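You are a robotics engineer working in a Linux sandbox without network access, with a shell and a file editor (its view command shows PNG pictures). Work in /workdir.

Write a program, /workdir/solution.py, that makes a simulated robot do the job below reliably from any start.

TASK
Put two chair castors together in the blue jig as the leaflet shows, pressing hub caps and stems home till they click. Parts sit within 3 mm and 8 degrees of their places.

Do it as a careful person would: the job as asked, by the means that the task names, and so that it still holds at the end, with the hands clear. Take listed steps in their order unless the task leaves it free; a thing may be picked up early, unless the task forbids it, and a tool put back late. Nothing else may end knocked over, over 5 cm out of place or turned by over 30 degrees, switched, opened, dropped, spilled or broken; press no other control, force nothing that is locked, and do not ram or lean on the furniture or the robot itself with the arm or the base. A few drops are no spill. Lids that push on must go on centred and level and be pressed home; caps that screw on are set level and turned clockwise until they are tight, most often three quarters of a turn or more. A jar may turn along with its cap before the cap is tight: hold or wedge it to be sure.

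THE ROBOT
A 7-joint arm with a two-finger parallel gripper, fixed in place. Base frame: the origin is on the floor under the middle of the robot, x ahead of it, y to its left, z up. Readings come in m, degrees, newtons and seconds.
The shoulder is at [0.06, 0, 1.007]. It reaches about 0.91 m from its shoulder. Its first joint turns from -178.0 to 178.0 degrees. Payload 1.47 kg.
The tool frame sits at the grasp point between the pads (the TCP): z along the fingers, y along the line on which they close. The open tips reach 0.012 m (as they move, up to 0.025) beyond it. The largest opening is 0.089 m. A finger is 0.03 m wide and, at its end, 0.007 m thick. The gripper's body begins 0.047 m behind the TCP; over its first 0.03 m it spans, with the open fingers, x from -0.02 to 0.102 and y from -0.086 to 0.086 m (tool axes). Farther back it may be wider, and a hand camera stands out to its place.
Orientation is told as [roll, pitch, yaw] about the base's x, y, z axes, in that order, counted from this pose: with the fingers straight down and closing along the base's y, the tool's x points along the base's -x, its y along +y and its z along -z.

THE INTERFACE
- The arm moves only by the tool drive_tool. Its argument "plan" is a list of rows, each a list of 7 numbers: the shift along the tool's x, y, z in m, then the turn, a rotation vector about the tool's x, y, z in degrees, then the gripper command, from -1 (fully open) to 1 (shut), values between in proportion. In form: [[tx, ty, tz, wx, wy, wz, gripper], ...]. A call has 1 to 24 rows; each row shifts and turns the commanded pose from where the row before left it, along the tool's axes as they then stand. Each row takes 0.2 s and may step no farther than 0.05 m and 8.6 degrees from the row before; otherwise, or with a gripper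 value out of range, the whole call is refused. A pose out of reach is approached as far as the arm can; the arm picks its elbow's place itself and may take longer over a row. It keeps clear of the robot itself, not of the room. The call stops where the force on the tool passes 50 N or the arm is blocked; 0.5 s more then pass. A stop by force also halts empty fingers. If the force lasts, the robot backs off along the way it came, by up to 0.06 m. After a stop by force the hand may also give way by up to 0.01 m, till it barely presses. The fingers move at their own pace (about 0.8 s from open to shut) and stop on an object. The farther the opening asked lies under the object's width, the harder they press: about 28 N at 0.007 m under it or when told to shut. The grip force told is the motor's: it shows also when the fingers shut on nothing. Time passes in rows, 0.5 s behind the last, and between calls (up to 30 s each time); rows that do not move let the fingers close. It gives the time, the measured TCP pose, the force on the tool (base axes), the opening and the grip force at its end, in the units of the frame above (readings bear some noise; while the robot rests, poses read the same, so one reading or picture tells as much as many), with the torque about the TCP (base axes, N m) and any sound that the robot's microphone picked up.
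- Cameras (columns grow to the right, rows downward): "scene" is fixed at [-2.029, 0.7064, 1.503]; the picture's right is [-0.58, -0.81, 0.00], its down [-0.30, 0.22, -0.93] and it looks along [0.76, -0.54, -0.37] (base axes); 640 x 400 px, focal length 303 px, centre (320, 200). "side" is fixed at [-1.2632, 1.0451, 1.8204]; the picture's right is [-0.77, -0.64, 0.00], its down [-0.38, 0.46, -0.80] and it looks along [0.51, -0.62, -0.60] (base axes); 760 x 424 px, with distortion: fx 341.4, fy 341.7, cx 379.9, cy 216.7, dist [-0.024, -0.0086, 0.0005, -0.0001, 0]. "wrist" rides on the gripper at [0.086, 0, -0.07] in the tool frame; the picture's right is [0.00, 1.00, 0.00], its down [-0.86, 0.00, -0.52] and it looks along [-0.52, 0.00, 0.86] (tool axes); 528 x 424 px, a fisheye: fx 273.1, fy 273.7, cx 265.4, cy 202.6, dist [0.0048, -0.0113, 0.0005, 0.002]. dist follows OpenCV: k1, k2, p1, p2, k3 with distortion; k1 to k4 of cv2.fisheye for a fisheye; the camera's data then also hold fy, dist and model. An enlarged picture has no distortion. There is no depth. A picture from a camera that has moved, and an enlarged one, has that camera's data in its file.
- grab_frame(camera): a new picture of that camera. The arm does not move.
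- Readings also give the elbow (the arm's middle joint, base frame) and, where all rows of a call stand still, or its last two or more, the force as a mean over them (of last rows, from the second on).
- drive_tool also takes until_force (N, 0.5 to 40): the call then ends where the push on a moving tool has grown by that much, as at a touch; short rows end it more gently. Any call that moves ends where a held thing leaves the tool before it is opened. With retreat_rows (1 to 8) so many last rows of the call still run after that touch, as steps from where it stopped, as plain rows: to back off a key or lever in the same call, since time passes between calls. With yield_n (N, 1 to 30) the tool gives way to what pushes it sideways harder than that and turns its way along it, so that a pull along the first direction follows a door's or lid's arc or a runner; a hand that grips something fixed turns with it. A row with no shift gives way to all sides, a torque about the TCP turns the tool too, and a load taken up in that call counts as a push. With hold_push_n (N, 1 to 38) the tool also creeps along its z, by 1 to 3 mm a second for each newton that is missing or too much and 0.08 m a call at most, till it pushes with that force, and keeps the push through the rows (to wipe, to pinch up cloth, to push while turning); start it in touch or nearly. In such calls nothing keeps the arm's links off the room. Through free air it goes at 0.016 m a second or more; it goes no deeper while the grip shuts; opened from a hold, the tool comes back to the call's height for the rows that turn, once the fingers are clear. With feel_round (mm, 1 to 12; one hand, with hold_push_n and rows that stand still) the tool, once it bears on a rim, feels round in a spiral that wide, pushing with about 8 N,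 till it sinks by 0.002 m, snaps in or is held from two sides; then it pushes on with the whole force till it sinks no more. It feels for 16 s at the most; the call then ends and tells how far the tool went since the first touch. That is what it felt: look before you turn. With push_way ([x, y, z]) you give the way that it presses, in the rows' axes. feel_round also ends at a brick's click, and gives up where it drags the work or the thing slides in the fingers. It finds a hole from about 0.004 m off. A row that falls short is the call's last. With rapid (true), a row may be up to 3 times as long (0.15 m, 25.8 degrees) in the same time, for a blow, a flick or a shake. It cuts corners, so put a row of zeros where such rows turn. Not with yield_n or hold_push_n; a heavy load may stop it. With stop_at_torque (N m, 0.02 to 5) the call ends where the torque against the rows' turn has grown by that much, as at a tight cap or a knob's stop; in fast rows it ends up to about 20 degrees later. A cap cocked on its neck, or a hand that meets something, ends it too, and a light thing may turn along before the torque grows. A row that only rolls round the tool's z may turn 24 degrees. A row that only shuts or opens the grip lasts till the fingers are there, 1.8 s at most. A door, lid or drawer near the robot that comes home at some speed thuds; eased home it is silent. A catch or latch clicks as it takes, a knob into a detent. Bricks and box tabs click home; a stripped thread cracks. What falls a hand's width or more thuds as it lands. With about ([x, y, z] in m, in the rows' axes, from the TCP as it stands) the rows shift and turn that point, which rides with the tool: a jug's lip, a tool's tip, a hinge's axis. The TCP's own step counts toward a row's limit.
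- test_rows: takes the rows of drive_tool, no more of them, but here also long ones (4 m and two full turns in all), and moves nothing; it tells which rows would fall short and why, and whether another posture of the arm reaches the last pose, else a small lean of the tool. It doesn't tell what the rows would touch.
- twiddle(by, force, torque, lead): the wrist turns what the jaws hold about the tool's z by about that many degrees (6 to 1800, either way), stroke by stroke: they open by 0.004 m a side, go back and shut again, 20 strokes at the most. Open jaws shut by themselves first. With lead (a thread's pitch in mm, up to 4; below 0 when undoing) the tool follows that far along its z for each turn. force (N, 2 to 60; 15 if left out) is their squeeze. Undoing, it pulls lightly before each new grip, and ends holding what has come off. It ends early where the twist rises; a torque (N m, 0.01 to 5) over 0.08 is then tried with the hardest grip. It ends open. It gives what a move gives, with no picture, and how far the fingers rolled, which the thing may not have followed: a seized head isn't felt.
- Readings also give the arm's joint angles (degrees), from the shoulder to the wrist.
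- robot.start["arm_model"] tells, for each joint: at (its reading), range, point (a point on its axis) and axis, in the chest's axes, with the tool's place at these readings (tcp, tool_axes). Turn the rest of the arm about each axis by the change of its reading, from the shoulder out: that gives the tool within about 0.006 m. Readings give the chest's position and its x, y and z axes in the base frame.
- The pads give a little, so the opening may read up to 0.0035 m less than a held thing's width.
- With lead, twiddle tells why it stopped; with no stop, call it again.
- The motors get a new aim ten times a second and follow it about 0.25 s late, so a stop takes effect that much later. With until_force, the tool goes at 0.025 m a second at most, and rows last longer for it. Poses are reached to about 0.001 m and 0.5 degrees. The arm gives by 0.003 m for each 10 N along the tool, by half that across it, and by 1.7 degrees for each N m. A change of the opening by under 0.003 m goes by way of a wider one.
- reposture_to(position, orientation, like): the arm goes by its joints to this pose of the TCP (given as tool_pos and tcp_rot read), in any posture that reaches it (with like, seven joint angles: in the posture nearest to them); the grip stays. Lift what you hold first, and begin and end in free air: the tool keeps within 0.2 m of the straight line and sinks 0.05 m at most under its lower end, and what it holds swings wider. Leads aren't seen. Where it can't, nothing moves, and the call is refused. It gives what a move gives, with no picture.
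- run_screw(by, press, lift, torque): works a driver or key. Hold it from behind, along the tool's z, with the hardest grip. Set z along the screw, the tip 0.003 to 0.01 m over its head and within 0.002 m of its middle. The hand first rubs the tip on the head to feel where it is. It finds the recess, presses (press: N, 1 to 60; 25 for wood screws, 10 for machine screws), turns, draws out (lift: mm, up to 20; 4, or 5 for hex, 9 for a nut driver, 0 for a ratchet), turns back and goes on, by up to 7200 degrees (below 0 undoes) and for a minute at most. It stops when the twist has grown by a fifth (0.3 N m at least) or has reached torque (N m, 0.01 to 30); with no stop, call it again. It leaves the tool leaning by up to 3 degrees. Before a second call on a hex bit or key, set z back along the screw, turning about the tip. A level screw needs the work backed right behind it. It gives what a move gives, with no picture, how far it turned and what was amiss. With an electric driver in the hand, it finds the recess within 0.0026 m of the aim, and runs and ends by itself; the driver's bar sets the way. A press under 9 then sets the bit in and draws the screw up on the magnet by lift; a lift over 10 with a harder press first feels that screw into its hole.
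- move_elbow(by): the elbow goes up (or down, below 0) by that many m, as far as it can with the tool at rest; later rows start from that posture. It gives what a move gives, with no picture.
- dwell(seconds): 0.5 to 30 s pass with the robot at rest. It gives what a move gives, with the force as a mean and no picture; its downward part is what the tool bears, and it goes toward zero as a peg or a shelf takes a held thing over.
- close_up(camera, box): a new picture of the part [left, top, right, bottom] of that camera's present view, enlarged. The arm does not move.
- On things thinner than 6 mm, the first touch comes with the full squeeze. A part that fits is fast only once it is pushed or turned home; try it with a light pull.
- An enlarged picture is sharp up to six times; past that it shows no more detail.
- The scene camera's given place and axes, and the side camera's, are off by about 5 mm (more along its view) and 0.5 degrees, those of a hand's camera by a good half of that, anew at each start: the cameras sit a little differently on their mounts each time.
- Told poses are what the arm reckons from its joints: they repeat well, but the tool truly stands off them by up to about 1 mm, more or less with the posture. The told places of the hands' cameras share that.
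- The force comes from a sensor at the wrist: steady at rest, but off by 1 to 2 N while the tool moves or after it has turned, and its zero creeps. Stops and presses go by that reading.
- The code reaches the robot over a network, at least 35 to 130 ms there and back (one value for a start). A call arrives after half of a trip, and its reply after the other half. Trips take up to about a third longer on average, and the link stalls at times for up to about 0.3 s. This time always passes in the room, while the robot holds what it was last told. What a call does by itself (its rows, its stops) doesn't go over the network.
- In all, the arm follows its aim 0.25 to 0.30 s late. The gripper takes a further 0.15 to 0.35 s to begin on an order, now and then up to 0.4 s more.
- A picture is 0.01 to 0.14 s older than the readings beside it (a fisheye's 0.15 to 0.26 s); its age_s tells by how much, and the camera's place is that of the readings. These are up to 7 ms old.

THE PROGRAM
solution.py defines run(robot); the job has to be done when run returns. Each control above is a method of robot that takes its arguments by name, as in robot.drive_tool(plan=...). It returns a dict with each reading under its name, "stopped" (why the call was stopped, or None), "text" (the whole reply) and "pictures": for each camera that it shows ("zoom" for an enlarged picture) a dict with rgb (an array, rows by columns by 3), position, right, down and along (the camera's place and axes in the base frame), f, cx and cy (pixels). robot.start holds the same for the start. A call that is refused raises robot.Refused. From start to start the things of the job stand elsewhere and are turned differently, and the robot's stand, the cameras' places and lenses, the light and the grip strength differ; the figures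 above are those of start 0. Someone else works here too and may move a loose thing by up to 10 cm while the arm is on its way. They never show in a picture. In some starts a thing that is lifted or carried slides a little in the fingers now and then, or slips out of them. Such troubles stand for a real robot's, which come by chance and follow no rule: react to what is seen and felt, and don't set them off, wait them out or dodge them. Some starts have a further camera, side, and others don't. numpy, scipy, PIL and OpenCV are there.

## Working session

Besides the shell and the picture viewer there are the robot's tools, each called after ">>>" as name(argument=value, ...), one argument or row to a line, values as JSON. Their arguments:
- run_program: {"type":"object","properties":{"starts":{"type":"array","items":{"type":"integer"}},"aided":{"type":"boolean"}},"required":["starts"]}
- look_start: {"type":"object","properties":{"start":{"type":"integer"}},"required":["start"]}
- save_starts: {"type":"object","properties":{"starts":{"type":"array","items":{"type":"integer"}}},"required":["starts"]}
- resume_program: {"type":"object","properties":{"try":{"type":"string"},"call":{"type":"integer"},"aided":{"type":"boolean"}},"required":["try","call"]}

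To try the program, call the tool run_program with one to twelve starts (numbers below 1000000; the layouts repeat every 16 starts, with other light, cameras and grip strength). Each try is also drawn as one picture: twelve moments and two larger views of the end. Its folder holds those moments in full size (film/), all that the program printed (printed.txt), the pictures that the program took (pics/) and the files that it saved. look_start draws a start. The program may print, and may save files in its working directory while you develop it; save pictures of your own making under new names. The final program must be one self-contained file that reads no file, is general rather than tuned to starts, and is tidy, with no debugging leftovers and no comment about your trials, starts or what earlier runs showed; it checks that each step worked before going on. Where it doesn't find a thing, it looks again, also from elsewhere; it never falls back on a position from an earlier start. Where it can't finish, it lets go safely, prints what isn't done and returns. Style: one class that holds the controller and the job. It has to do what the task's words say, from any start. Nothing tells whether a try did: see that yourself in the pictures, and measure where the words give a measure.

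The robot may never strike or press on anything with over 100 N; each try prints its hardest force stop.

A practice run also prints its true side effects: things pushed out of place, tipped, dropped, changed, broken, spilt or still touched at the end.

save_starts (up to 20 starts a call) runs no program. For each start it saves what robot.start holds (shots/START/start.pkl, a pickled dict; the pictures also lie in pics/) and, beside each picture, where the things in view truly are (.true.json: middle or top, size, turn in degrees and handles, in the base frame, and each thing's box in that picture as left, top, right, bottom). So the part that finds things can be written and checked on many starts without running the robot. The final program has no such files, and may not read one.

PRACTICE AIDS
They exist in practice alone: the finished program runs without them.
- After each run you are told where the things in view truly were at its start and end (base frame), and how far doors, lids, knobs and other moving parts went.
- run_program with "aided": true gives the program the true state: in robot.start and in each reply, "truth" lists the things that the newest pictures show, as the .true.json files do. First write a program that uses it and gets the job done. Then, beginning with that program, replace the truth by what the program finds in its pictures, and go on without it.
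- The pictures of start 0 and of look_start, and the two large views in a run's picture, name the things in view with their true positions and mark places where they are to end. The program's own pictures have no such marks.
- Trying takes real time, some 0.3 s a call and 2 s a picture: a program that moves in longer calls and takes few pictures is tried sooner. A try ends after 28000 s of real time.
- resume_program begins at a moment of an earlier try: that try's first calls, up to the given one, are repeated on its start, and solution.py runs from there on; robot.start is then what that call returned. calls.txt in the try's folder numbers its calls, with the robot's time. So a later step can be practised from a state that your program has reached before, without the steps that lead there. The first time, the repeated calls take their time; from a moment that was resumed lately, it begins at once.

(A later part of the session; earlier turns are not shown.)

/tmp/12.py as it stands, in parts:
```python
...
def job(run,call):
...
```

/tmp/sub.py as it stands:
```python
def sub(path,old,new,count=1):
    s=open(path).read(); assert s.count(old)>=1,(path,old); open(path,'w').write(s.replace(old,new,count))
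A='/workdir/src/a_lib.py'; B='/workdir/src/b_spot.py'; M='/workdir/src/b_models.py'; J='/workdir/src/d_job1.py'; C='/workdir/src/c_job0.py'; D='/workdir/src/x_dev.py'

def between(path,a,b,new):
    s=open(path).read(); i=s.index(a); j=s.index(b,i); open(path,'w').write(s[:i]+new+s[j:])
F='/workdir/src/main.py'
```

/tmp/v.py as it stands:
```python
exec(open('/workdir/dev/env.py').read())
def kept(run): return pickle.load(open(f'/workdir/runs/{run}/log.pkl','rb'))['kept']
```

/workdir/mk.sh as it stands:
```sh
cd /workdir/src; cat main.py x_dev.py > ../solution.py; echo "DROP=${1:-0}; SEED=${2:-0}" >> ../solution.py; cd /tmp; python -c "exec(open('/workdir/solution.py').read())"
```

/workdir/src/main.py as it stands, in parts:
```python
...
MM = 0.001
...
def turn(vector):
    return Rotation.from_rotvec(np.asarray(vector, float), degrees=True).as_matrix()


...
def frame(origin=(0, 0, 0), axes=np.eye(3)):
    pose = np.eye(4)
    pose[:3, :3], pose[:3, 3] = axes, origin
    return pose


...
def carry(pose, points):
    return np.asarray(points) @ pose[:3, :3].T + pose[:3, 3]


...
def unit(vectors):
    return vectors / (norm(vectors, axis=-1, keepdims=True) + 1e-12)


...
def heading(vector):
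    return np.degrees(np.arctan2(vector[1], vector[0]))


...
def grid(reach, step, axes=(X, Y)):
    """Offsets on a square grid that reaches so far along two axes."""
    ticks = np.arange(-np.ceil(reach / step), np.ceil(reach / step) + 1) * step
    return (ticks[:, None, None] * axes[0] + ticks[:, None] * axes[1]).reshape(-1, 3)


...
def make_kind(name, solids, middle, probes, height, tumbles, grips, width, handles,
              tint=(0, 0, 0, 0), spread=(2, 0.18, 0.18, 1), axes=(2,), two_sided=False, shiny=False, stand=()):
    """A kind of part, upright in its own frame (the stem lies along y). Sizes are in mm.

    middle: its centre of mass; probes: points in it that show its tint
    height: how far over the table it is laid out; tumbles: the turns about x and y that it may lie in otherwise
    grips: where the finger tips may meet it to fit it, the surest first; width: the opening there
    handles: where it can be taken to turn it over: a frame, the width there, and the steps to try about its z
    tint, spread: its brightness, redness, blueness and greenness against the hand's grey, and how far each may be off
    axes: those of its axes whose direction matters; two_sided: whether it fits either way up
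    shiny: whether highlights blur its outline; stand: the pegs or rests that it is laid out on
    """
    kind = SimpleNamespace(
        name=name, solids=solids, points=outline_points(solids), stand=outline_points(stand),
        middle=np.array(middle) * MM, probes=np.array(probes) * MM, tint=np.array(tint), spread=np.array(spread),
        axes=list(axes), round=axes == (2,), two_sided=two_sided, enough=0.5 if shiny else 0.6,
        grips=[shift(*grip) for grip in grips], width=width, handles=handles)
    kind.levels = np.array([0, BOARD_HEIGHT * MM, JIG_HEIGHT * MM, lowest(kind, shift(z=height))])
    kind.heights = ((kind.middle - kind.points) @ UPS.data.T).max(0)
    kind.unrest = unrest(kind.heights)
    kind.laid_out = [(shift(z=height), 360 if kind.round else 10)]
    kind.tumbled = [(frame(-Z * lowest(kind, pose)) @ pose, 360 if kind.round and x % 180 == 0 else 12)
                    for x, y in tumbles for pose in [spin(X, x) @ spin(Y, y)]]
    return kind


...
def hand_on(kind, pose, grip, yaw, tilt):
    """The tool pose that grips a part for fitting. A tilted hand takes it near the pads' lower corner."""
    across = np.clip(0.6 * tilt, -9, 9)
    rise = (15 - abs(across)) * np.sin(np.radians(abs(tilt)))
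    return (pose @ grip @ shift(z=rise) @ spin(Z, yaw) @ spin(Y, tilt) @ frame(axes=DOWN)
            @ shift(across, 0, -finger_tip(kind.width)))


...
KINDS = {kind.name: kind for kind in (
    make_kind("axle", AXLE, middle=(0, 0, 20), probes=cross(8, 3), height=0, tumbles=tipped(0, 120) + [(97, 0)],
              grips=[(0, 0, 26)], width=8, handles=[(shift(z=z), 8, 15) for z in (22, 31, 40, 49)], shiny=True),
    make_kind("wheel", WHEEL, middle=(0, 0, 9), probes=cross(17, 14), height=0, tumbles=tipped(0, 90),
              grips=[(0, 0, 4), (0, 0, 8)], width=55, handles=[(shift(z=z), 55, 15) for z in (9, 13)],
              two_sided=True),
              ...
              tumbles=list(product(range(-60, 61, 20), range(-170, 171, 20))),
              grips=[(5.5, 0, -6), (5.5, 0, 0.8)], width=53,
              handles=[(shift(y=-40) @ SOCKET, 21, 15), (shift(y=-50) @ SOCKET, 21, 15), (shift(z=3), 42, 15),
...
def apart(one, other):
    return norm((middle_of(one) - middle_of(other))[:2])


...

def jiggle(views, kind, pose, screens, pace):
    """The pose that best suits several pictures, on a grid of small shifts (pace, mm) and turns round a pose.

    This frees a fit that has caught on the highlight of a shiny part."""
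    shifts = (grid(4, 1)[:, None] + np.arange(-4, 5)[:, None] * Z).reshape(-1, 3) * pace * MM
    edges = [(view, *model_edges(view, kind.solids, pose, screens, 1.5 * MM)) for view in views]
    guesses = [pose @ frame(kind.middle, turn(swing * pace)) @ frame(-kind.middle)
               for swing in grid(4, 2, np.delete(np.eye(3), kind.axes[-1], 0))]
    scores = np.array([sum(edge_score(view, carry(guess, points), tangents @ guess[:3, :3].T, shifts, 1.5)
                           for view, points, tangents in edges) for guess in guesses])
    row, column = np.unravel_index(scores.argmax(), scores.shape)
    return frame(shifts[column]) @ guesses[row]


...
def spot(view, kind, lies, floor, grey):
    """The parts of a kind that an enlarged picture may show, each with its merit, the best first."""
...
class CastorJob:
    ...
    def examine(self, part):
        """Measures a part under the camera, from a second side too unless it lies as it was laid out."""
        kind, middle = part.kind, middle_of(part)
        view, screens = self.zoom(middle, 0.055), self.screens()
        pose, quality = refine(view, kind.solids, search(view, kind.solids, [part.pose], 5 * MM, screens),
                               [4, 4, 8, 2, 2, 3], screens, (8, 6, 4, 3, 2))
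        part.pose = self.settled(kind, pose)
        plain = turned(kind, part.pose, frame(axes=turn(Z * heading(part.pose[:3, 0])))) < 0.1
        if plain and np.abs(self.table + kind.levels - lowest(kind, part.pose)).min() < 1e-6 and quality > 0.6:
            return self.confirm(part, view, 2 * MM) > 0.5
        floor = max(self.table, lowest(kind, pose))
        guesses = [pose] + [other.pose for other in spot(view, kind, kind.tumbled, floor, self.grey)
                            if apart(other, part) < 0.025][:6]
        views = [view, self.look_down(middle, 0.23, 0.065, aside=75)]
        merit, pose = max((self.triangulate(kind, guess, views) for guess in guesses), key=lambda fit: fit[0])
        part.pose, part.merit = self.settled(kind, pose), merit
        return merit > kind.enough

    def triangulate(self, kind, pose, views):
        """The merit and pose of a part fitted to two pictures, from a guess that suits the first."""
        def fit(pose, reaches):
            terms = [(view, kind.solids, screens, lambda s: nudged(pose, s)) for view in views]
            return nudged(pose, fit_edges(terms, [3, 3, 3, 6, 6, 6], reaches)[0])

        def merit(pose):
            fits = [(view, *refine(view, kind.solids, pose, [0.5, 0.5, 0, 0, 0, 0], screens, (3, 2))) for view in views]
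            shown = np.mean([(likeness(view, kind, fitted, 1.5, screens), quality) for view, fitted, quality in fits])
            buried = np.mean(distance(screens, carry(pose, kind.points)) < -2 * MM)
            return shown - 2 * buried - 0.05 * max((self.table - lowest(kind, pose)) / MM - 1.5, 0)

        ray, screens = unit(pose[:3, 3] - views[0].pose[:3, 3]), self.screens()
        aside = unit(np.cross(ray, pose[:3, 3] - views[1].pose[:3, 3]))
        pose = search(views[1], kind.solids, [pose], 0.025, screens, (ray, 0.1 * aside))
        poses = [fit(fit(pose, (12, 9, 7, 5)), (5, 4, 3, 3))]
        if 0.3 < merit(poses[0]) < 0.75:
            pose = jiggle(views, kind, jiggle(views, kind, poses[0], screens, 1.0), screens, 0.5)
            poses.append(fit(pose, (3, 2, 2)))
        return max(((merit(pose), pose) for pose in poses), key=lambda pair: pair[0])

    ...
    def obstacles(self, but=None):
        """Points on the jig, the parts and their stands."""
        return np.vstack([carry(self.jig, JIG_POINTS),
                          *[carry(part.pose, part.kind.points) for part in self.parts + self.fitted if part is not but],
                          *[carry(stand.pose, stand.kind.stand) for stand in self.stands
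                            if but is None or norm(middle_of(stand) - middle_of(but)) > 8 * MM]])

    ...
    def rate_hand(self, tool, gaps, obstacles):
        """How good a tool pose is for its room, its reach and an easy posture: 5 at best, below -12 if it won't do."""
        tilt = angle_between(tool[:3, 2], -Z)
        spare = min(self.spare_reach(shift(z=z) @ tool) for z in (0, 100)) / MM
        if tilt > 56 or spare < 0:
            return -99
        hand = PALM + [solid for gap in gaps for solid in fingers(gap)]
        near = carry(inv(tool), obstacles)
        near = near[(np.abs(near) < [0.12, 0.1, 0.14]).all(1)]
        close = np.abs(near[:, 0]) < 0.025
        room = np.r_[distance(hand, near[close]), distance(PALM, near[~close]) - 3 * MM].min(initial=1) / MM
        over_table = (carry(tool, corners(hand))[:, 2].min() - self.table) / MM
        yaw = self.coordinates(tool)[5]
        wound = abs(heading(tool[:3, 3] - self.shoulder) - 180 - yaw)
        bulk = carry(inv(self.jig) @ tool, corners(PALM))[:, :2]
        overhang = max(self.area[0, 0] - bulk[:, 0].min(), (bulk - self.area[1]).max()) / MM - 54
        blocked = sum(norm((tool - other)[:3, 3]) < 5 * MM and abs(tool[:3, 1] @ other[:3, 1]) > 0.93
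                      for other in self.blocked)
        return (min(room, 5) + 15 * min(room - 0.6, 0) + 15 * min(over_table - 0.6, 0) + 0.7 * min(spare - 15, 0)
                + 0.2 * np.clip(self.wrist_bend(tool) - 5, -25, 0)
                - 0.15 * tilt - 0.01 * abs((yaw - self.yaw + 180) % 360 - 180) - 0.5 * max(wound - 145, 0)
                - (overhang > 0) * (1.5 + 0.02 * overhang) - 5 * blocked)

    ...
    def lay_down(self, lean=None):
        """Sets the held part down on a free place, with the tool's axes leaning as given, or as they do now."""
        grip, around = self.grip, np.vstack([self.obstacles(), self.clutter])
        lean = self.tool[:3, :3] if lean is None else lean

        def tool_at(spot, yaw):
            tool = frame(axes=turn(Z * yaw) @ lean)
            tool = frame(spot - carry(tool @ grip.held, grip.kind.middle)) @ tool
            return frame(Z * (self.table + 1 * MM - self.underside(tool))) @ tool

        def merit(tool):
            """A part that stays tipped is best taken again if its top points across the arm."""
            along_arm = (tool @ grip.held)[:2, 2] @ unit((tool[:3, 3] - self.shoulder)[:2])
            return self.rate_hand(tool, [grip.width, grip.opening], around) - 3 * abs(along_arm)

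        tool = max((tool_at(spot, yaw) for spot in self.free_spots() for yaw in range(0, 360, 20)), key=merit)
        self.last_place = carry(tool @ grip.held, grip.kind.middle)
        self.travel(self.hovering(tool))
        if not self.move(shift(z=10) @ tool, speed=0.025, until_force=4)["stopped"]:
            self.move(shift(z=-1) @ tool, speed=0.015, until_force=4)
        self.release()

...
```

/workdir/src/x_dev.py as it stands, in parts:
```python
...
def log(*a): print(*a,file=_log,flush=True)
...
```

View /tmp/a.png

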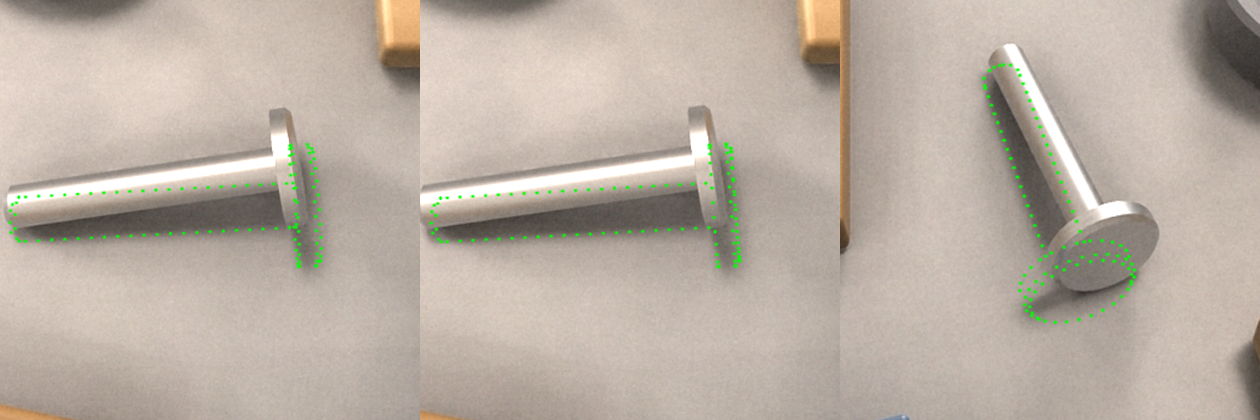

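```bash
cd /workdir && python - <<'E'
exec(open('/tmp/sub.py').read())
sub(F,'''def jiggle(views, kind, pose, screens, pace):
    """The pose that best suits several pictures, on a grid of small shifts (pace, mm) and turns round a pose.

    This frees a fit that has caught on the highlight of a shiny part."""
    shifts = (grid(4, 1)[:, None] + np.arange(-4, 5)[:, None] * Z).reshape(-1, 3) * pace * MM
''','''def jiggle(views, kind, pose, screens, pace, steps=4):
    """The pose that best suits several pictures, on a grid of shifts (so many steps of pace mm) and small turns.

    This frees a fit that has caught on a part's highlight or its shadow."""
    shifts = (grid(steps, 1)[:, None] + np.arange(-steps, steps + 1)[:, None] * Z).reshape(-1, 3) * pace * MM
''')
sub(F,'''        if 0.3 < merit(poses[0]) < 0.75:
            pose = jiggle(views, kind, jiggle(views, kind, poses[0], screens, 1.0), screens, 0.5)
            poses.append(fit(pose, (3, 2, 2)))
''','''        if (0 if kind.shiny else 0.3) < merit(poses[0]) < 0.75:
            pose = jiggle(views, kind, poses[0], screens, 1.0, 8 if kind.shiny else 4)
            poses.append(fit(jiggle(views, kind, pose, screens, 0.5), (3, 2, 2)))
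''')
sub(F,"two_sided=two_sided, enough=0.5 if shiny else 0.6,","two_sided=two_sided, shiny=shiny,")
sub(F,"return merit > kind.enough","return merit > (0.5 if kind.shiny else 0.6)")
# third body grip, firmer memory of failed grips, lay-down that leaves room for the next grip
sub(F,"grips=[(5.5, 0, -6), (5.5, 0, 0.8)], width=53,","grips=[(5.5, 0, -6), (5.5, 0, 0.8), (5.5, 0, 2.2)], width=53,")
sub(F,"- 5 * blocked)","- 8 * blocked)")
between(F,'''        def merit(tool):
            """A part that stays tipped''',"        tool = max((tool_at(spot",'''        def merit(tool):
            """Minds the next grip too: on the part lying flat, or still tipped, best with its top across the arm."""
            pose = tool @ grip.held
            flat = frame(pose[:3, 3], turn(Z * (heading(pose[:3, 1]) - 90)))
            again = self.rate_hand(hand_on(kind, flat, kind.grips[-1], -90, 0), [kind.width + 12], around)
            return (self.rate_hand(tool, [grip.width, grip.opening], around) + (not kind.round) * max(again, -10)
                    - 3 * abs(pose[:2, 2] @ unit((tool[:3, 3] - self.shoulder)[:2])))

''')
sub(F,"grip, around = self.grip, np.vstack([self.obstacles(), self.clutter])","grip, kind, around = self.grip, self.grip.kind, np.vstack([self.obstacles(), self.clutter])")
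sub(F,"tool = frame(spot - carry(tool @ grip.held, grip.kind.middle)) @ tool","tool = frame(spot - carry(tool @ grip.held, kind.middle)) @ tool")
sub(F,"""        self.last_place = carry(tool @ grip.held, grip.kind.middle)
        self.travel""","""        self.last_place = carry(tool @ grip.held, kind.middle)
        self.travel""")
E
awk 'length>120' src/main.py; export OMP_NUM_THREADS=1 OPENBLAS_NUM_THREADS=1; (python /tmp/24.py axle > /tmp/o2.txt 2>&1 &  python /tmp/24.py stem > /tmp/o3.txt 2>&1; wait); cat /tmp/o2.txt /tmp/o3.txt
```

```text
021_start9 146 axle seek 0.69 exam 0.77 err 0.0 0  22s
024_start11 73 axle seek 0.59 exam 0.82 err 0.0 0  21s
024_start11 167 axle seek 0.66 exam 0.73 err 0.0 0  22s
024_start4 72 axle seek 0.68 exam 0.72 err 0.0 0  24s
026_start13 80 axle seek 0.64 exam 0.70 err 0.0 0  23s
026_start200 82 axle seek 0.68 exam 0.72 err 0.0 0  21s
026_start200 112 axle seek 0.54 exam 0.75 err 0.2 0  21s
026_start200 152 axle seek 0.34 exam 0.73 err 0.0 0  26s
026_start200 246 axle seek 0.64 exam 0.71 err 0.0 0  26s
021_start9 614 stem seek 0.40 exam 0.77 err 0.0 0  27s
024_start7 629 stem seek 0.68 exam 0.77 err 0.0 0  27s
025_start202 444 stem seek 0.80 exam 0.85 err 0.0 0  30s
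026_start200 884 stem seek 0.73 exam 0.81 err 0.0 0  29s
026_start200 910 stem seek 0.59 exam 0.83 err 0.0 0  29s
026_start6 665 stem seek 0.77 exam 0.85 err 0.0 0  32s
```

```bash
cd /workdir && cat > /tmp/26.py <<'E'
exec(open('/tmp/12.py').read().split("if __name__")[0])
k=KINDS[sys.argv[1]]; out=[]
for run in ('023_start103','026_start200','025_start205','024_start2','026_start6'):
    d=pickle.load(open(f'runs/{run}/log.pkl','rb')); K=d['kept']
    E=[i for i,q in enumerate(K) if q[0]=='examine' and q[2]!=k.name][::2]
    for i in E[:9 if '103' in run else 4]:
        v1,v2=K[i][1],K[i+1][1]; j,_=job(run,K[i][6]); j.tool,j.gap=K[i][4],K[i][5]
        c=SimpleNamespace(kind=KINDS[K[i][2]],pose=K[i][3])
        ss=[p for p in spot(v1,k,k.tumbled,j.table+8*MM,j.grey) if apart(p,c)<0.035]
        if not ss: continue
        p=ss[0]; j.zoom=lambda *a: v1; j.look_down=lambda *a,**kw: v2; j.examine(p)
        out.append('%s:%d %.2f'%(run[9:],K[i][6],p.merit)); v1.maps={}; v2.maps={}
print(k.name,', '.join(out))
E
export OMP_NUM_THREADS=1 OPENBLAS_NUM_THREADS=1; (timeout 560 python /tmp/26.py axle > /tmp/o2.txt 2>&1 &  timeout 560 python /tmp/26.py stem > /tmp/o3.txt 2>&1; wait); cat /tmp/o2.txt /tmp/o3.txt
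```

```text
axle 103:356 0.24, 103:365 0.31, 103:376 0.24, 103:383 0.24, 103:394 0.36, 103:405 0.24, 103:412 0.37, 103:432 0.20, 103:440 0.29, 200:402 0.31, 200:432 0.30, 200:460 0.18, 200:486 0.27, 205:239 0.34, 205:250 0.18, 205:257 0.18, 205:277 0.33, 2:231 0.32, 2:238 0.32, 2:249 0.24, 2:283 0.26, 6:284 0.21, 6:427 0.27, 6:435 0.41, 6:486 0.24
stem 103:365 0.17, 103:376 -0.39, 103:432 0.05, 200:82 -0.54, 200:112 0.17, 200:121 0.20, 205:250 0.14, 205:257 0.02, 205:277 0.25, 2:231 0.17, 2:238 -0.02, 2:249 0.18, 2:283 0.17, 6:284 0.18, 6:427 0.09, 6:435 0.10, 6:486 0.22
```

```bash
cd /workdir && rm src/old.py; cp src/main.py src_v3/main_027.py; bash mk.sh
```

```text
(no output)
```

>>> run_program(
  starts=[209,212,213,214,216,221],
)

```text
start 209: the program ran to its end; ended at 799 s after 525 calls; force stops 0; side effects: none; picture: runs/027_start209/film.png
truly, at the start (base frame, m): castor axle middle [0.264, 0.445, 0.759], turned 57.0 degrees; grey castor wheel middle [0.123, 0.406, 0.739], turned 16.0 degrees; grey castor wheel middle [0.175, 0.569, 0.739], turned 83.0 degrees; castor body middle [0.283, 0.653, 0.757], turned -51.0 degrees; brake disc middle [0.237, 0.353, 0.752], turned -45.0 degrees; castor axle middle [0.069, 0.447, 0.759], turned 55.0 degrees; grey castor wheel middle [0.395, 0.154, 0.739], turned -132.0 degrees; grey castor wheel middle [0.481, 0.12, 0.739], turned -94.0 degrees; castor body middle [0.539, 0.231, 0.757], turned -46.0 degrees; brake disc middle [0.325, 0.265, 0.752], turned -45.0 degrees; hub cap middle [0.424, 0.213, 0.736], turned -125.0 degrees; castor stem middle [0.218, 0.395, 0.758], turned -45.0 degrees; hub cap middle [0.317, 0.205, 0.736], turned 81.0 degrees; castor stem middle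 [0.366, 0.246, 0.758], turned -45.0 degrees; phone middle [0.129, 0.697, 0.812], turned 45.0 degrees; castor parts board middle [0.292, 0.32, 0.743], turned -45.0 degrees
truly, at the end (base frame, m): castor axle middle [0.452, 0.409, 0.771], turned 56.0 degrees; grey castor wheel middle [0.452, 0.409, 0.755], turned 16.0 degrees; grey castor wheel middle [0.367, 0.494, 0.755], turned 173.0 degrees; castor body middle [0.358, 0.477, 0.77], turned -44.0 degrees; castor axle middle [0.367, 0.494, 0.771], turned -138.0 degrees; grey castor wheel middle [0.366, 0.494, 0.784], turned -129.0 degrees; grey castor wheel middle [0.451, 0.409, 0.784], turned 175.0 degrees; castor body middle [0.443, 0.392, 0.77], turned -45.0 degrees; hub cap middle [0.367, 0.494, 0.799], turned -125.0 degrees; castor stem middle [0.336, 0.436, 0.769], turned -44.0 degrees; hub cap middle [0.451, 0.409, 0.799], turned 81.0 degrees; castor stem middle [0.421, 0.351, 0.769], turned -45.0 degrees; castor parts board middle [0.292, 0.321, 0.743], turned -45.0 degrees; body rest middle [0.543, 0.236, 0.745], turned -46.0 degrees; leaflet middle [0.599, 0.555, 0.863], turned -59.0 degrees; stylus box middle [0.559, 0.068, 0.738], turned -45.0 degrees
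Both castors are put together, with caps and stems clicked home.
[2, 1, 1, 1, 1, 1, 1, 1, 1, 1, 1, 1, 1, 1]

start 212: the program ran to its end; ended at 722 s after 488 calls; force stops 0; side effects: none; picture: runs/027_start212/film.png
truly, at the start (base frame, m): castor axle middle [0.13, 0.32, 0.759], turned -118.0 degrees; grey castor wheel middle [0.095, 0.446, 0.739], turned -45.0 degrees; grey castor wheel middle [0.021, 0.507, 0.739], turned -43.0 degrees; castor body middle [0.136, 0.549, 0.757], turned -39.0 degrees; brake disc middle [0.166, 0.353, 0.752], turned -45.0 degrees; castor axle middle [0.035, 0.427, 0.759], turned 164.0 degrees; grey castor wheel middle [0.34, 0.177, 0.739], turned -48.0 degrees; grey castor wheel middle [0.397, 0.115, 0.739], turned 164.0 degrees; castor body middle [0.447, 0.241, 0.757], turned -40.0 degrees; brake disc middle [0.254, 0.265, 0.752], turned -45.0 degrees; hub cap middle [0.287, 0.359, 0.736], turned -128.0 degrees; castor stem middle [0.147, 0.395, 0.758], turned -45.0 degrees; hub cap middle [0.172, 0.467, 0.736], turned 136.0 degrees; castor stem middle [0.296, 0.246, 0.758], turned -45.0 degrees; stylus box middle [0.488, 0.068, 0.738], turned -45.0 degrees; body rest middle [0.45, 0.245, 0.745], turned -40.0 degrees
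truly, at the end (base frame, m): grey castor wheel middle [0.38, 0.409, 0.784], turned 45.0 degrees; grey castor wheel middle [0.296, 0.494, 0.784], turned 137.0 degrees; castor body middle [0.372, 0.392, 0.77], turned -44.0 degrees; brake disc middle [0.296, 0.494, 0.773], turned 0.0 degrees; castor axle middle [0.296, 0.494, 0.771], turned -112.0 degrees; grey castor wheel middle [0.381, 0.409, 0.755], turned -48.0 degrees; grey castor wheel middle [0.295, 0.494, 0.755], turned 70.0 degrees; castor body middle [0.287, 0.477, 0.77], turned -44.0 degrees; hub cap middle [0.381, 0.409, 0.799], turned -148.0 degrees; castor stem middle [0.265, 0.436, 0.769], turned -44.0 degrees; hub cap middle [0.296, 0.494, 0.799], turned 164.0 degrees; castor stem middle [0.351, 0.351, 0.769], turned -44.0 degrees; castor parts board middle [0.221, 0.32, 0.743], turned -45.0 degrees; body rest middle [0.45, 0.246, 0.745], turned -40.0 degrees; leaflet middle [0.48, 0.565, 0.863], turned -49.0 degrees; body rest middle [0.14, 0.554, 0.745], turned -39.0 degrees
Both castors are put together, with caps and stems clicked home.
[1, 1, 3, 1, 1, 1, 1, 1, 1, 1, 1, 1, 1, 1]

start 213: the program ran to its end; ended at 693 s after 463 calls; force stops 0; side effects: none; picture: runs/027_start213/film.png
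truly, at the start (base frame, m): castor axle middle [0.232, 0.361, 0.759], turned 16.0 degrees; grey castor wheel middle [0.094, 0.598, 0.739], turned -69.0 degrees; grey castor wheel middle [-0.037, 0.641, 0.739], turned 12.0 degrees; castor body middle [0.166, 0.72, 0.757], turned -58.0 degrees; brake disc middle [0.166, 0.494, 0.752], turned -45.0 degrees; castor axle middle [0.048, 0.669, 0.759], turned -8.0 degrees; grey castor wheel middle [0.389, 0.348, 0.739], turned -46.0 degrees; grey castor wheel middle [0.4, 0.25, 0.739], turned 150.0 degrees; castor body middle [0.512, 0.483, 0.757], turned -30.0 degrees; brake disc middle [0.254, 0.407, 0.752], turned -45.0 degrees; hub cap middle [0.32, 0.755, 0.736], turned 138.0 degrees; castor stem middle [0.147, 0.536, 0.758], turned -45.0 degrees; hub cap middle [0.525, 0.346, 0.736], turned 9.0 degrees; castor stem middle [0.296, 0.387, 0.758], turned -45.0 degrees; castor parts board middle [0.221, 0.462, 0.743], turned -45.0 degrees
truly, at the end (base frame, m): castor axle middle [0.381, 0.551, 0.771], turned 18.0 degrees; grey castor wheel middle [0.38, 0.551, 0.784], turned -68.0 degrees; grey castor wheel middle [0.381, 0.551, 0.755], turned 101.0 degrees; castor body middle [0.287, 0.619, 0.77], turned -44.0 degrees; brake disc middle [0.38, 0.551, 0.773], turned -179.0 degrees; grey castor wheel middle [0.296, 0.635, 0.755], turned -46.0 degrees; grey castor wheel middle [0.296, 0.636, 0.784], turned 91.0 degrees; castor body middle [0.372, 0.534, 0.77], turned -44.0 degrees; brake disc middle [0.296, 0.636, 0.773], turned -90.0 degrees; hub cap middle [0.381, 0.551, 0.799], turned 124.0 degrees; castor stem middle [0.266, 0.577, 0.769], turned -44.0 degrees; hub cap middle [0.296, 0.635, 0.799], turned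 -82.0 degrees; castor stem middle [0.351, 0.492, 0.769], turned -44.0 degrees; castor parts board middle [0.221, 0.462, 0.743], turned -45.0 degrees; body rest middle [0.514, 0.488, 0.745], turned -30.0 degrees; body rest middle [0.17, 0.723, 0.745], turned -58.0 degrees
Both castors are put together, with caps and stems clicked home.
[1, 1, 1, 1, 1, 1, 1, 1, 1, 1, 1, 1, 1, 1]

start 214: the program ran to its end; ended at 687 s after 462 calls; force stops 0; side effects: none; picture: runs/027_start214/film.png
truly, at the start (base frame, m): castor axle middle [0.421, 0.417, 0.759], turned -167.0 degrees; grey castor wheel middle [0.125, 0.569, 0.739], turned -61.0 degrees; grey castor wheel middle [0.151, 0.707, 0.739], turned 141.0 degrees; castor body middle [0.284, 0.741, 0.757], turned -18.0 degrees; brake disc middle [0.237, 0.494, 0.752], turned -45.0 degrees; castor axle middle [0.231, 0.436, 0.759], turned 170.0 degrees; grey castor wheel middle [0.427, 0.336, 0.739], turned 44.0 degrees; grey castor wheel middle [0.536, 0.329, 0.739], turned -70.0 degrees; castor body middle [0.573, 0.45, 0.757], turned -58.0 degrees; brake disc middle [0.325, 0.407, 0.752], turned -45.0 degrees; hub cap middle [0.284, 0.425, 0.748], turned 64.0 degrees; castor stem middle [0.218, 0.536, 0.758], turned -45.0 degrees; hub cap middle [0.201, 0.597, 0.736], turned 101.0 degrees; castor stem middle [0.366, 0.387, 0.758], turned -45.0 degrees
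truly, at the end (base frame, m): castor axle middle [0.367, 0.635, 0.771], turned -165.0 degrees; grey castor wheel middle [0.451, 0.551, 0.784], turned -147.0 degrees; grey castor wheel middle [0.367, 0.636, 0.755], turned 140.0 degrees; castor body middle [0.358, 0.619, 0.77], turned -44.0 degrees; grey castor wheel middle [0.366, 0.635, 0.784], turned 43.0 degrees; grey castor wheel middle [0.452, 0.551, 0.755], turned -162.0 degrees; castor body middle [0.443, 0.534, 0.77], turned -44.0 degrees; hub cap middle [0.451, 0.551, 0.799], turned 64.0 degrees; castor stem middle [0.336, 0.577, 0.769], turned -45.0 degrees; hub cap middle [0.367, 0.635, 0.799], turned 99.0 degrees; castor stem middle [0.421, 0.492, 0.769], turned -44.0 degrees; castor parts board middle [0.292, 0.462, 0.743], turned -45.0 degrees; body rest middle [0.577, 0.453, 0.745], turned -58.0 degrees; leaflet middle [0.652, 0.663, 0.863], turned -42.0 degrees; body rest middle [0.285, 0.746, 0.745], turned -19.0 degrees; stylus box middle [0.559, 0.209, 0.738], turned -45.0 degrees
Both castors are put together, with caps and stems clicked home.
[1, 1, 1, 1, 1, 1, 1, 1, 1, 1, 1, 1, 1, 1]

start 216: the program ran to its end; ended at 821 s after 517 calls; force stops 0; side effects: none; picture: runs/027_start216/film.png
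truly, at the start (base frame, m): castor axle middle [0.295, 0.566, 0.759], turned -55.0 degrees; grey castor wheel middle [0.203, 0.622, 0.739], turned -13.0 degrees; grey castor wheel middle [0.105, 0.657, 0.739], turned 63.0 degrees; castor body middle [0.307, 0.69, 0.757], turned -37.0 degrees; brake disc middle [0.272, 0.459, 0.752], turned -45.0 degrees; castor axle middle [0.38, 0.48, 0.759], turned -13.0 degrees; grey castor wheel middle [0.461, 0.286, 0.739], turned -141.0 degrees; grey castor wheel middle [0.537, 0.215, 0.739], turned 32.0 degrees; castor body middle [0.586, 0.378, 0.757], turned -55.0 degrees; brake disc middle [0.36, 0.371, 0.752], turned -45.0 degrees; hub cap middle [0.198, 0.527, 0.736], turned 169.0 degrees; castor stem middle [0.253, 0.501, 0.758], turned -45.0 degrees; hub cap middle [0.41, 0.412, 0.742], turned -34.0 degrees; castor stem middle [0.402, 0.352, 0.758], turned -45.0 degrees; castor parts board middle [0.327, 0.426, 0.743], turned -45.0 degrees; body rest middle [0.309, 0.695, 0.745], turned -37.0 degrees
truly, at the end (base frame, m): grey castor wheel middle [0.487, 0.515, 0.755], turned -11.0 degrees; grey castor wheel middle [0.487, 0.515, 0.784], turned 165.0 degrees; castor body middle [0.393, 0.583, 0.77], turned -44.0 degrees; grey castor wheel middle [0.402, 0.6, 0.784], turned -50.0 degrees; grey castor wheel middle [0.402, 0.6, 0.755], turned -57.0 degrees; castor body middle [0.478, 0.498, 0.77], turned -44.0 degrees; hub cap middle [0.402, 0.6, 0.799], turned -98.0 degrees; castor stem middle [0.372, 0.542, 0.769], turned -44.0 degrees; hub cap middle [0.487, 0.515, 0.799], turned 37.0 degrees; castor stem middle [0.457, 0.457, 0.769], turned -44.0 degrees; castor parts board middle [0.328, 0.426, 0.743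], turned -45.0 degrees; body rest middle [0.589, 0.381, 0.745], turned -55.0 degrees; leaflet middle [0.68, 0.627, 0.863], turned -46.0 degrees; body rest middle [0.31, 0.695, 0.745], turned -38.0 degrees; stylus box middle [0.594, 0.174, 0.738], turned -45.0 degrees; cable box middle [0.686, 0.266, 0.739], turned -45.0 degrees
Both castors are put together, with caps and stems clicked home.
[1, 1, 1, 1, 1, 1, 1, 1, 1, 2, 1, 2, 1, 1]

start 221: the program ran to its end; ended at 699 s after 470 calls; force stops 0; side effects: none; picture: runs/027_start221/film.png
truly, at the start (base frame, m): castor axle middle [0.13, 0.564, 0.759], turned -62.0 degrees; grey castor wheel middle [0.154, 0.503, 0.739], turned -38.0 degrees; grey castor wheel middle [0.048, 0.524, 0.739], turned 153.0 degrees; castor body middle [0.204, 0.617, 0.757], turned -68.0 degrees; brake disc middle [0.202, 0.388, 0.752], turned -45.0 degrees; castor axle middle [0.24, 0.484, 0.759], turned 100.0 degrees; grey castor wheel middle [0.466, 0.135, 0.739], turned 23.0 degrees; grey castor wheel middle [0.581, 0.264, 0.739], turned -105.0 degrees; castor body middle [0.428, 0.252, 0.757], turned -38.0 degrees; brake disc middle [0.289, 0.301, 0.752], turned -45.0 degrees; hub cap middle [0.286, 0.447, 0.736], turned 161.0 degrees; castor stem middle [0.182, 0.43, 0.758], turned -45.0 degrees; hub cap middle [0.212, 0.313, 0.736], turned 26.0 degrees; castor stem middle [0.331, 0.281, 0.758], turned -45.0 degrees; stylus box middle [0.523, 0.103, 0.738], turned -45.0 degrees; body rest middle [0.431, 0.256, 0.745], turned -38.0 degrees
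truly, at the end (base frame, m): grey castor wheel middle [0.331, 0.529, 0.784], turned -126.0 degrees; grey castor wheel middle [0.416, 0.445, 0.784], turned 152.0 degrees; castor body middle [0.407, 0.428, 0.77], turned -44.0 degrees; grey castor wheel middle [0.416, 0.445, 0.755], turned -68.0 degrees; grey castor wheel middle [0.331, 0.53, 0.755], turned 165.0 degrees; castor body middle [0.323, 0.512, 0.77], turned -45.0 degrees; hub cap middle [0.331, 0.529, 0.799], turned 161.0 degrees; castor stem middle [0.301, 0.471, 0.769], turned -45.0 degrees; hub cap middle [0.416, 0.444, 0.799], turned -64.0 degrees; castor stem middle [0.386, 0.386, 0.769], turned -44.0 degrees; castor parts board middle [0.256, 0.356, 0.743], turned -45.0 degrees; body rest middle [0.431, 0.257, 0.745], turned -38.0 degrees; leaflet middle [0.566, 0.616, 0.863], turned -39.0 degrees; stylus box middle [0.523, 0.103, 0.738], turned -45.0 degrees; body rest middle [0.209, 0.62, 0.745], turned -68.0 degrees; cable box middle [0.615, 0.195, 0.739], turned -45.0 degrees
Both castors are put together, with caps and stems clicked home.
[1, 1, 1, 1, 1, 1, 1, 1, 1, 1, 1, 1, 1, 1]
```

```bash
cd /workdir && ls && wc -l src/main.py solution.py && cat mk.sh && bash /tmp/L.sh 027_start209 027_start212 027_start216 | cut -c1-200 | head -80
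```

```text
dev
mk.sh
pics
runs
shots
solution.py
src
src_old
src_v2
src_v3
start0
  1482 src/main.py
  1578 solution.py
  3060 total
cd /workdir/src; cat main.py x_dev.py > ../solution.py; echo "DROP=${1:-0}; SEED=${2:-0}" >> ../solution.py; cd /tmp; python -c "exec(open('/workdir/solution.py').read())"
== 027_start209

axle 1 t=68; grip 9 tilt 0; hold [-3 -0 5] [-0 0 0 ] q 0.70 gap 8.0; left 1 of 4; proud None m 0.19
axle 2 t=114; examine axle [-69 9 5] 0.55>0.72 tilt 61 low 12.0; seek axle found 47s; grip -7 tilt 31; left -0 of 4; proud 0 m 0.90
axle 1 t=204; grip 10 tilt 0; hold [ 1 0 -3] [ 0 0 -0] q 0.72 gap 8.0; left 3 of 4; left 4 of 4; hold [-2 -0 4] [-0 0 0 ] q 0.91 gap 8.0; left 0 of 4; proud 0 m 0.93
== 027_start212

wheel 1 t=147; grip 7 tilt 0; take False gap 67.3
wheel 2 t=172
wheel 3 t=178; grip 5 tilt 3; left -0 of 54; proud -0 m 0.86
== 027_start216

wheel 1 t=496; grip -1 tilt 12; ! 326 stopped in row 13: the held thing left the tool; the commanded pose is ; DROPPED [-151 -80 73] gap 0.0
wheel 2 t=525; seek wheel found 16s; grip 9 tilt 0; left 5 of 25; proud 0 m 0.87
cap 1 t=640; examine cap [ 68 -121 -7] 0.60>0.86 tilt 48 low 0.0; grip None; turn -3 tilt 0; laid down [-220 -120 -5]
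cap 2 t=682; examine cap [-220 -119 -16 ] 0.78>0.92 tilt 0 low 0.0; seek cap found 17s; grip 9 tilt 0; proud 0 m 0.92
```

```bash
cd /workdir && bash mk.sh "dict(body=0.7,cap=0.4,axle=0.4,stem=0.4)" 3 && cat src/x_dev.py && free -m
```

```text
import pickle, time, traceback
np.set_printoptions(precision=1,suppress=True,linewidth=200)
_log=open('log.txt','w')
def log(*a): print(*a,file=_log,flush=True)
class Spy:
    def __init__(s,robot):
        s.robot=robot; s.start=robot.start; s.Refused=robot.Refused; s.n=0; s.f=open('spy.txt','w')
    def __getattr__(s,name):
        def call(**k):
            try: r=getattr(s.robot,name)(**k)
            except s.Refused as e: log('      ! refused',name,str(e)[:150]); raise
            s.n+=1
            if 'tool_pos' in r:
                opt={a:b for a,b in k.items() if a in('until_force',)}; short=name=='drive_tool' and any('reach' in q for q in r)
                print(s.n,name,len(k.get('plan',[])),opt,'t',r['t'],r['tool_pos'],r['tcp_rot'],'F',r['wrist_force'],'gap',r['finger_gap'],'J',r['joint angles'],'SHORT'*short,r.get('heard',''),(r['stopped'] or '')[:70],file=s.f,flush=True)
                if r.get('heard','snap')!='snap' or (r['stopped'] and not opt) or short: log('      !',s.n,(r['stopped'] or '')[:70],r.get('heard',''),'SHORT'*short)
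            return r
        return call
_refine,_likeness=refine,likeness; LAST={}
def refine(*a,**k): LAST['refine']=r=_refine(*a,**k); return r
def likeness(*a,**k): LAST['like']=r=_likeness(*a,**k); return r
_fit=fit_edges
def fit_edges(*a,**k): r=_fit(*a,**k); LAST.setdefault('fits',[]).append(r[1]); LAST['fits']=LAST['fits'][-9:]; return r
class Dev(CastorJob):
    kept=[]; DROP=0; views=None
    def rel(s,p): return carry(inv(s.jig),p)/MM
    def keep(s,tag,view,kind,pose):
        v=SimpleNamespace(**vars(view)); v.maps={}
        s.kept.append((tag,v,kind.name,pose,s.tool,s.gap,s.robot.n))
    def zoom(s,*a): s.seen=super().zoom(*a); return s.seen
    def survey(s):
        super().survey(); log('survey',' '.join(sorted('%s%.2f'%(p.kind.name[0],p.merit) for p in s.parts)),s.area.ravel()/MM)
        for _,v in s.tiles: s.keep('look',v,KINDS['cap'],np.eye(4))
    def look_down(s,point,dist,radius,aside=0):
        v=super().look_down(point,dist,radius,aside)
        if dist>0.3 and s.stands: s.keep('seek',v,KINDS['cap'],np.eye(4))
        return v
    def seek(s,kind):
        t=s.reply['t']; r=super().seek(kind); log('   seek',kind.name,'found' if r else 'NONE','%.0fs'%(s.reply['t']-t)); return r
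    def confirm(s,part,view,*a):
        q=super().confirm(part,view,*a); log('   confirm',part.kind.name,s.rel(part.pose[:3,3]),'q %.2f'%q); s.keep('confirm',view,part.kind,part.pose); return q
    def triangulate(s,kind,pose,views): s.views=views; return super().triangulate(kind,pose,views)
    def examine(s,part):
        s.views=None; m=part.merit; r=super().examine(part)
        if s.views:
            log('   examine',part.kind.name,s.rel(part.pose[:3,3]),'merit %.2f>%.2f tilt %.0f low %.1f'%(m,part.merit,angle_between(part.pose[:3,part.kind.axes[-1]],Z),(lowest(part.kind,part.pose)-s.table)/MM))
            for v in s.views: s.keep('examine',v,part.kind,part.pose)
        return r
    def choose_grip(s,part,step,around):
        g=super().choose_grip(part,step,around); log('   grip',g and '%.1f tilt %.0f open %d'%(g.merit,angle_between((part.pose@inv(g.held))[:3,2],-Z),g.opening-g.width)); return g
    def choose_turn(s,part,around):
        g=super().choose_turn(part,around); log('   turn',g and '%.1f tilt %.0f'%(g.merit,angle_between((part.pose@inv(g.held))[:3,2],-Z))); return g
    def take(s,part,grip):
        r=super().take(part,grip); log('   take',r,'gap %.1f'%s.gap); s.z0=s.tool[2,3]-0.012; return r
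    def lay_down(s,*a):
        super().lay_down(*a); log('   laid down',s.rel(s.last_place))
    def check_hold(s):
        h=s.grip.held; LAST['fits']=[]; super().check_hold(); g=s.grip.held
        log('   hold',(g-h)[:3,3]/MM,rotation_vector(g[:3,:3]@h[:3,:3].T),'q %.2f gap %.1f'%(max(f[0] for f in LAST['fits']),s.gap)); s.keep('hold',s.seen,s.grip.kind,s.tool@g)
    def still_to_go(s,step,seat):
        r=super().still_to_go(step,seat); log('   left %.1f of %d'%(r,step.depth),s.reply['wrist_force']); return r
    def press(s,way):
        super().press(way); log('   press',s.reply['wrist_force'],s.home,s.reply.get('heard'))
    def proud(s,step):
        r=super().proud(step); pose,q=LAST['refine']; log('   proud',r if r is None else '%.1f'%r,(inv(step.pose)@pose)[:3,3]/MM,'m %.2f'%((q+LAST['like'])/2)); s.keep('inspect',s.seen,step.kind,pose); return r
    def advance(s,step):
        log(step.kind.name,step.tries+1,'t=%.0f'%s.reply['t'],'call',s.robot.n)
        s.states.append((s.robot.n,s.jig,s.mount,s.grey,[(p.kind.name,p.pose,p.merit) for p in s.parts],[(p.kind.name,p.pose) for p in s.fitted]))
        return super().advance(step)
    def insert(s,step):
        if not hasattr(step,'tested') and s.rng.random()<s.DROP.get(step.kind.name,0):
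            step.tested=True; g=s.grip; segs=[]; t0=s.tool
            def rec(goal,speed=0.2,settle=0,**k): segs.append((goal,speed))
            s.move=rec; s.travel(s.hovering(s.aligned(frame(step.out*(step.depth+5)*MM)@step.pose))); del s.move
            P=[t0]+[q for q,_ in segs]; L=np.array([norm((a-b)[:3,3]) for a,b in zip(P,P[1:])]); share=s.rng.uniform(0,1)**1.5*1.05; d=min(share,0.999)*L.sum()
            for (q,sp),l in zip(segs,L):
                if d>l: s.move(q,sp); d-=l; continue
                a,b=s.coordinates(s.tool),s.coordinates(q); at=lambda f: tool_frame(*np.split(a+np.clip(f,0,1)*(b-a),2))
                s.move(at((d-0.03)/l),sp); s.grip=None; s.command=grip_command(s.gap+6); s.move(at((d+0.05)/l),sp,settle=2); break
            log('   test drop %.2f'%share,[round(float(q[2,3]-t0[2,3])*1000+12) for q,_ in segs]); s.grip=g; s.faked=True; raise Dropped
        step.tested=True
        return super().insert(step)
    def recover(s):
        log('   DROPPED' if not getattr(s,'faked',False) else '   at',s.rel(s.tool[:3,3]),'gap %.1f'%s.gap)
        if getattr(s,'faked',False):
            g,s.grip=s.grip,None; s.set_gap(0); s.grip=g; s.faked=False
        super().recover()
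def run(robot):
    j=Dev(Spy(robot)); j.states=[]; t=time.time(); j.rng=np.random.default_rng(int(robot.start['pictures']['wrist']['rgb'].sum())+SEED); j.DROP=DROP if isinstance(DROP,dict) else dict.fromkeys(KINDS,DROP)
    try: j.work(); print([st.tries for st in j.steps])
    except Exception as e: log(traceback.format_exc()); print('CRASHED',repr(e),[st.tries for st in j.steps])
    import resource; log('real %.0f cpu %.0f rss %.0f'%(time.time()-t,time.process_time(),resource.getrusage(0).ru_maxrss/1024))
    pickle.dump(dict(kept=j.kept,states=j.states),open('log.pkl','wb'))
               total        used        free      shared  buff/cache   available
Mem:            3984         392        3159          13         672        3592
Swap:              0           0           0
```

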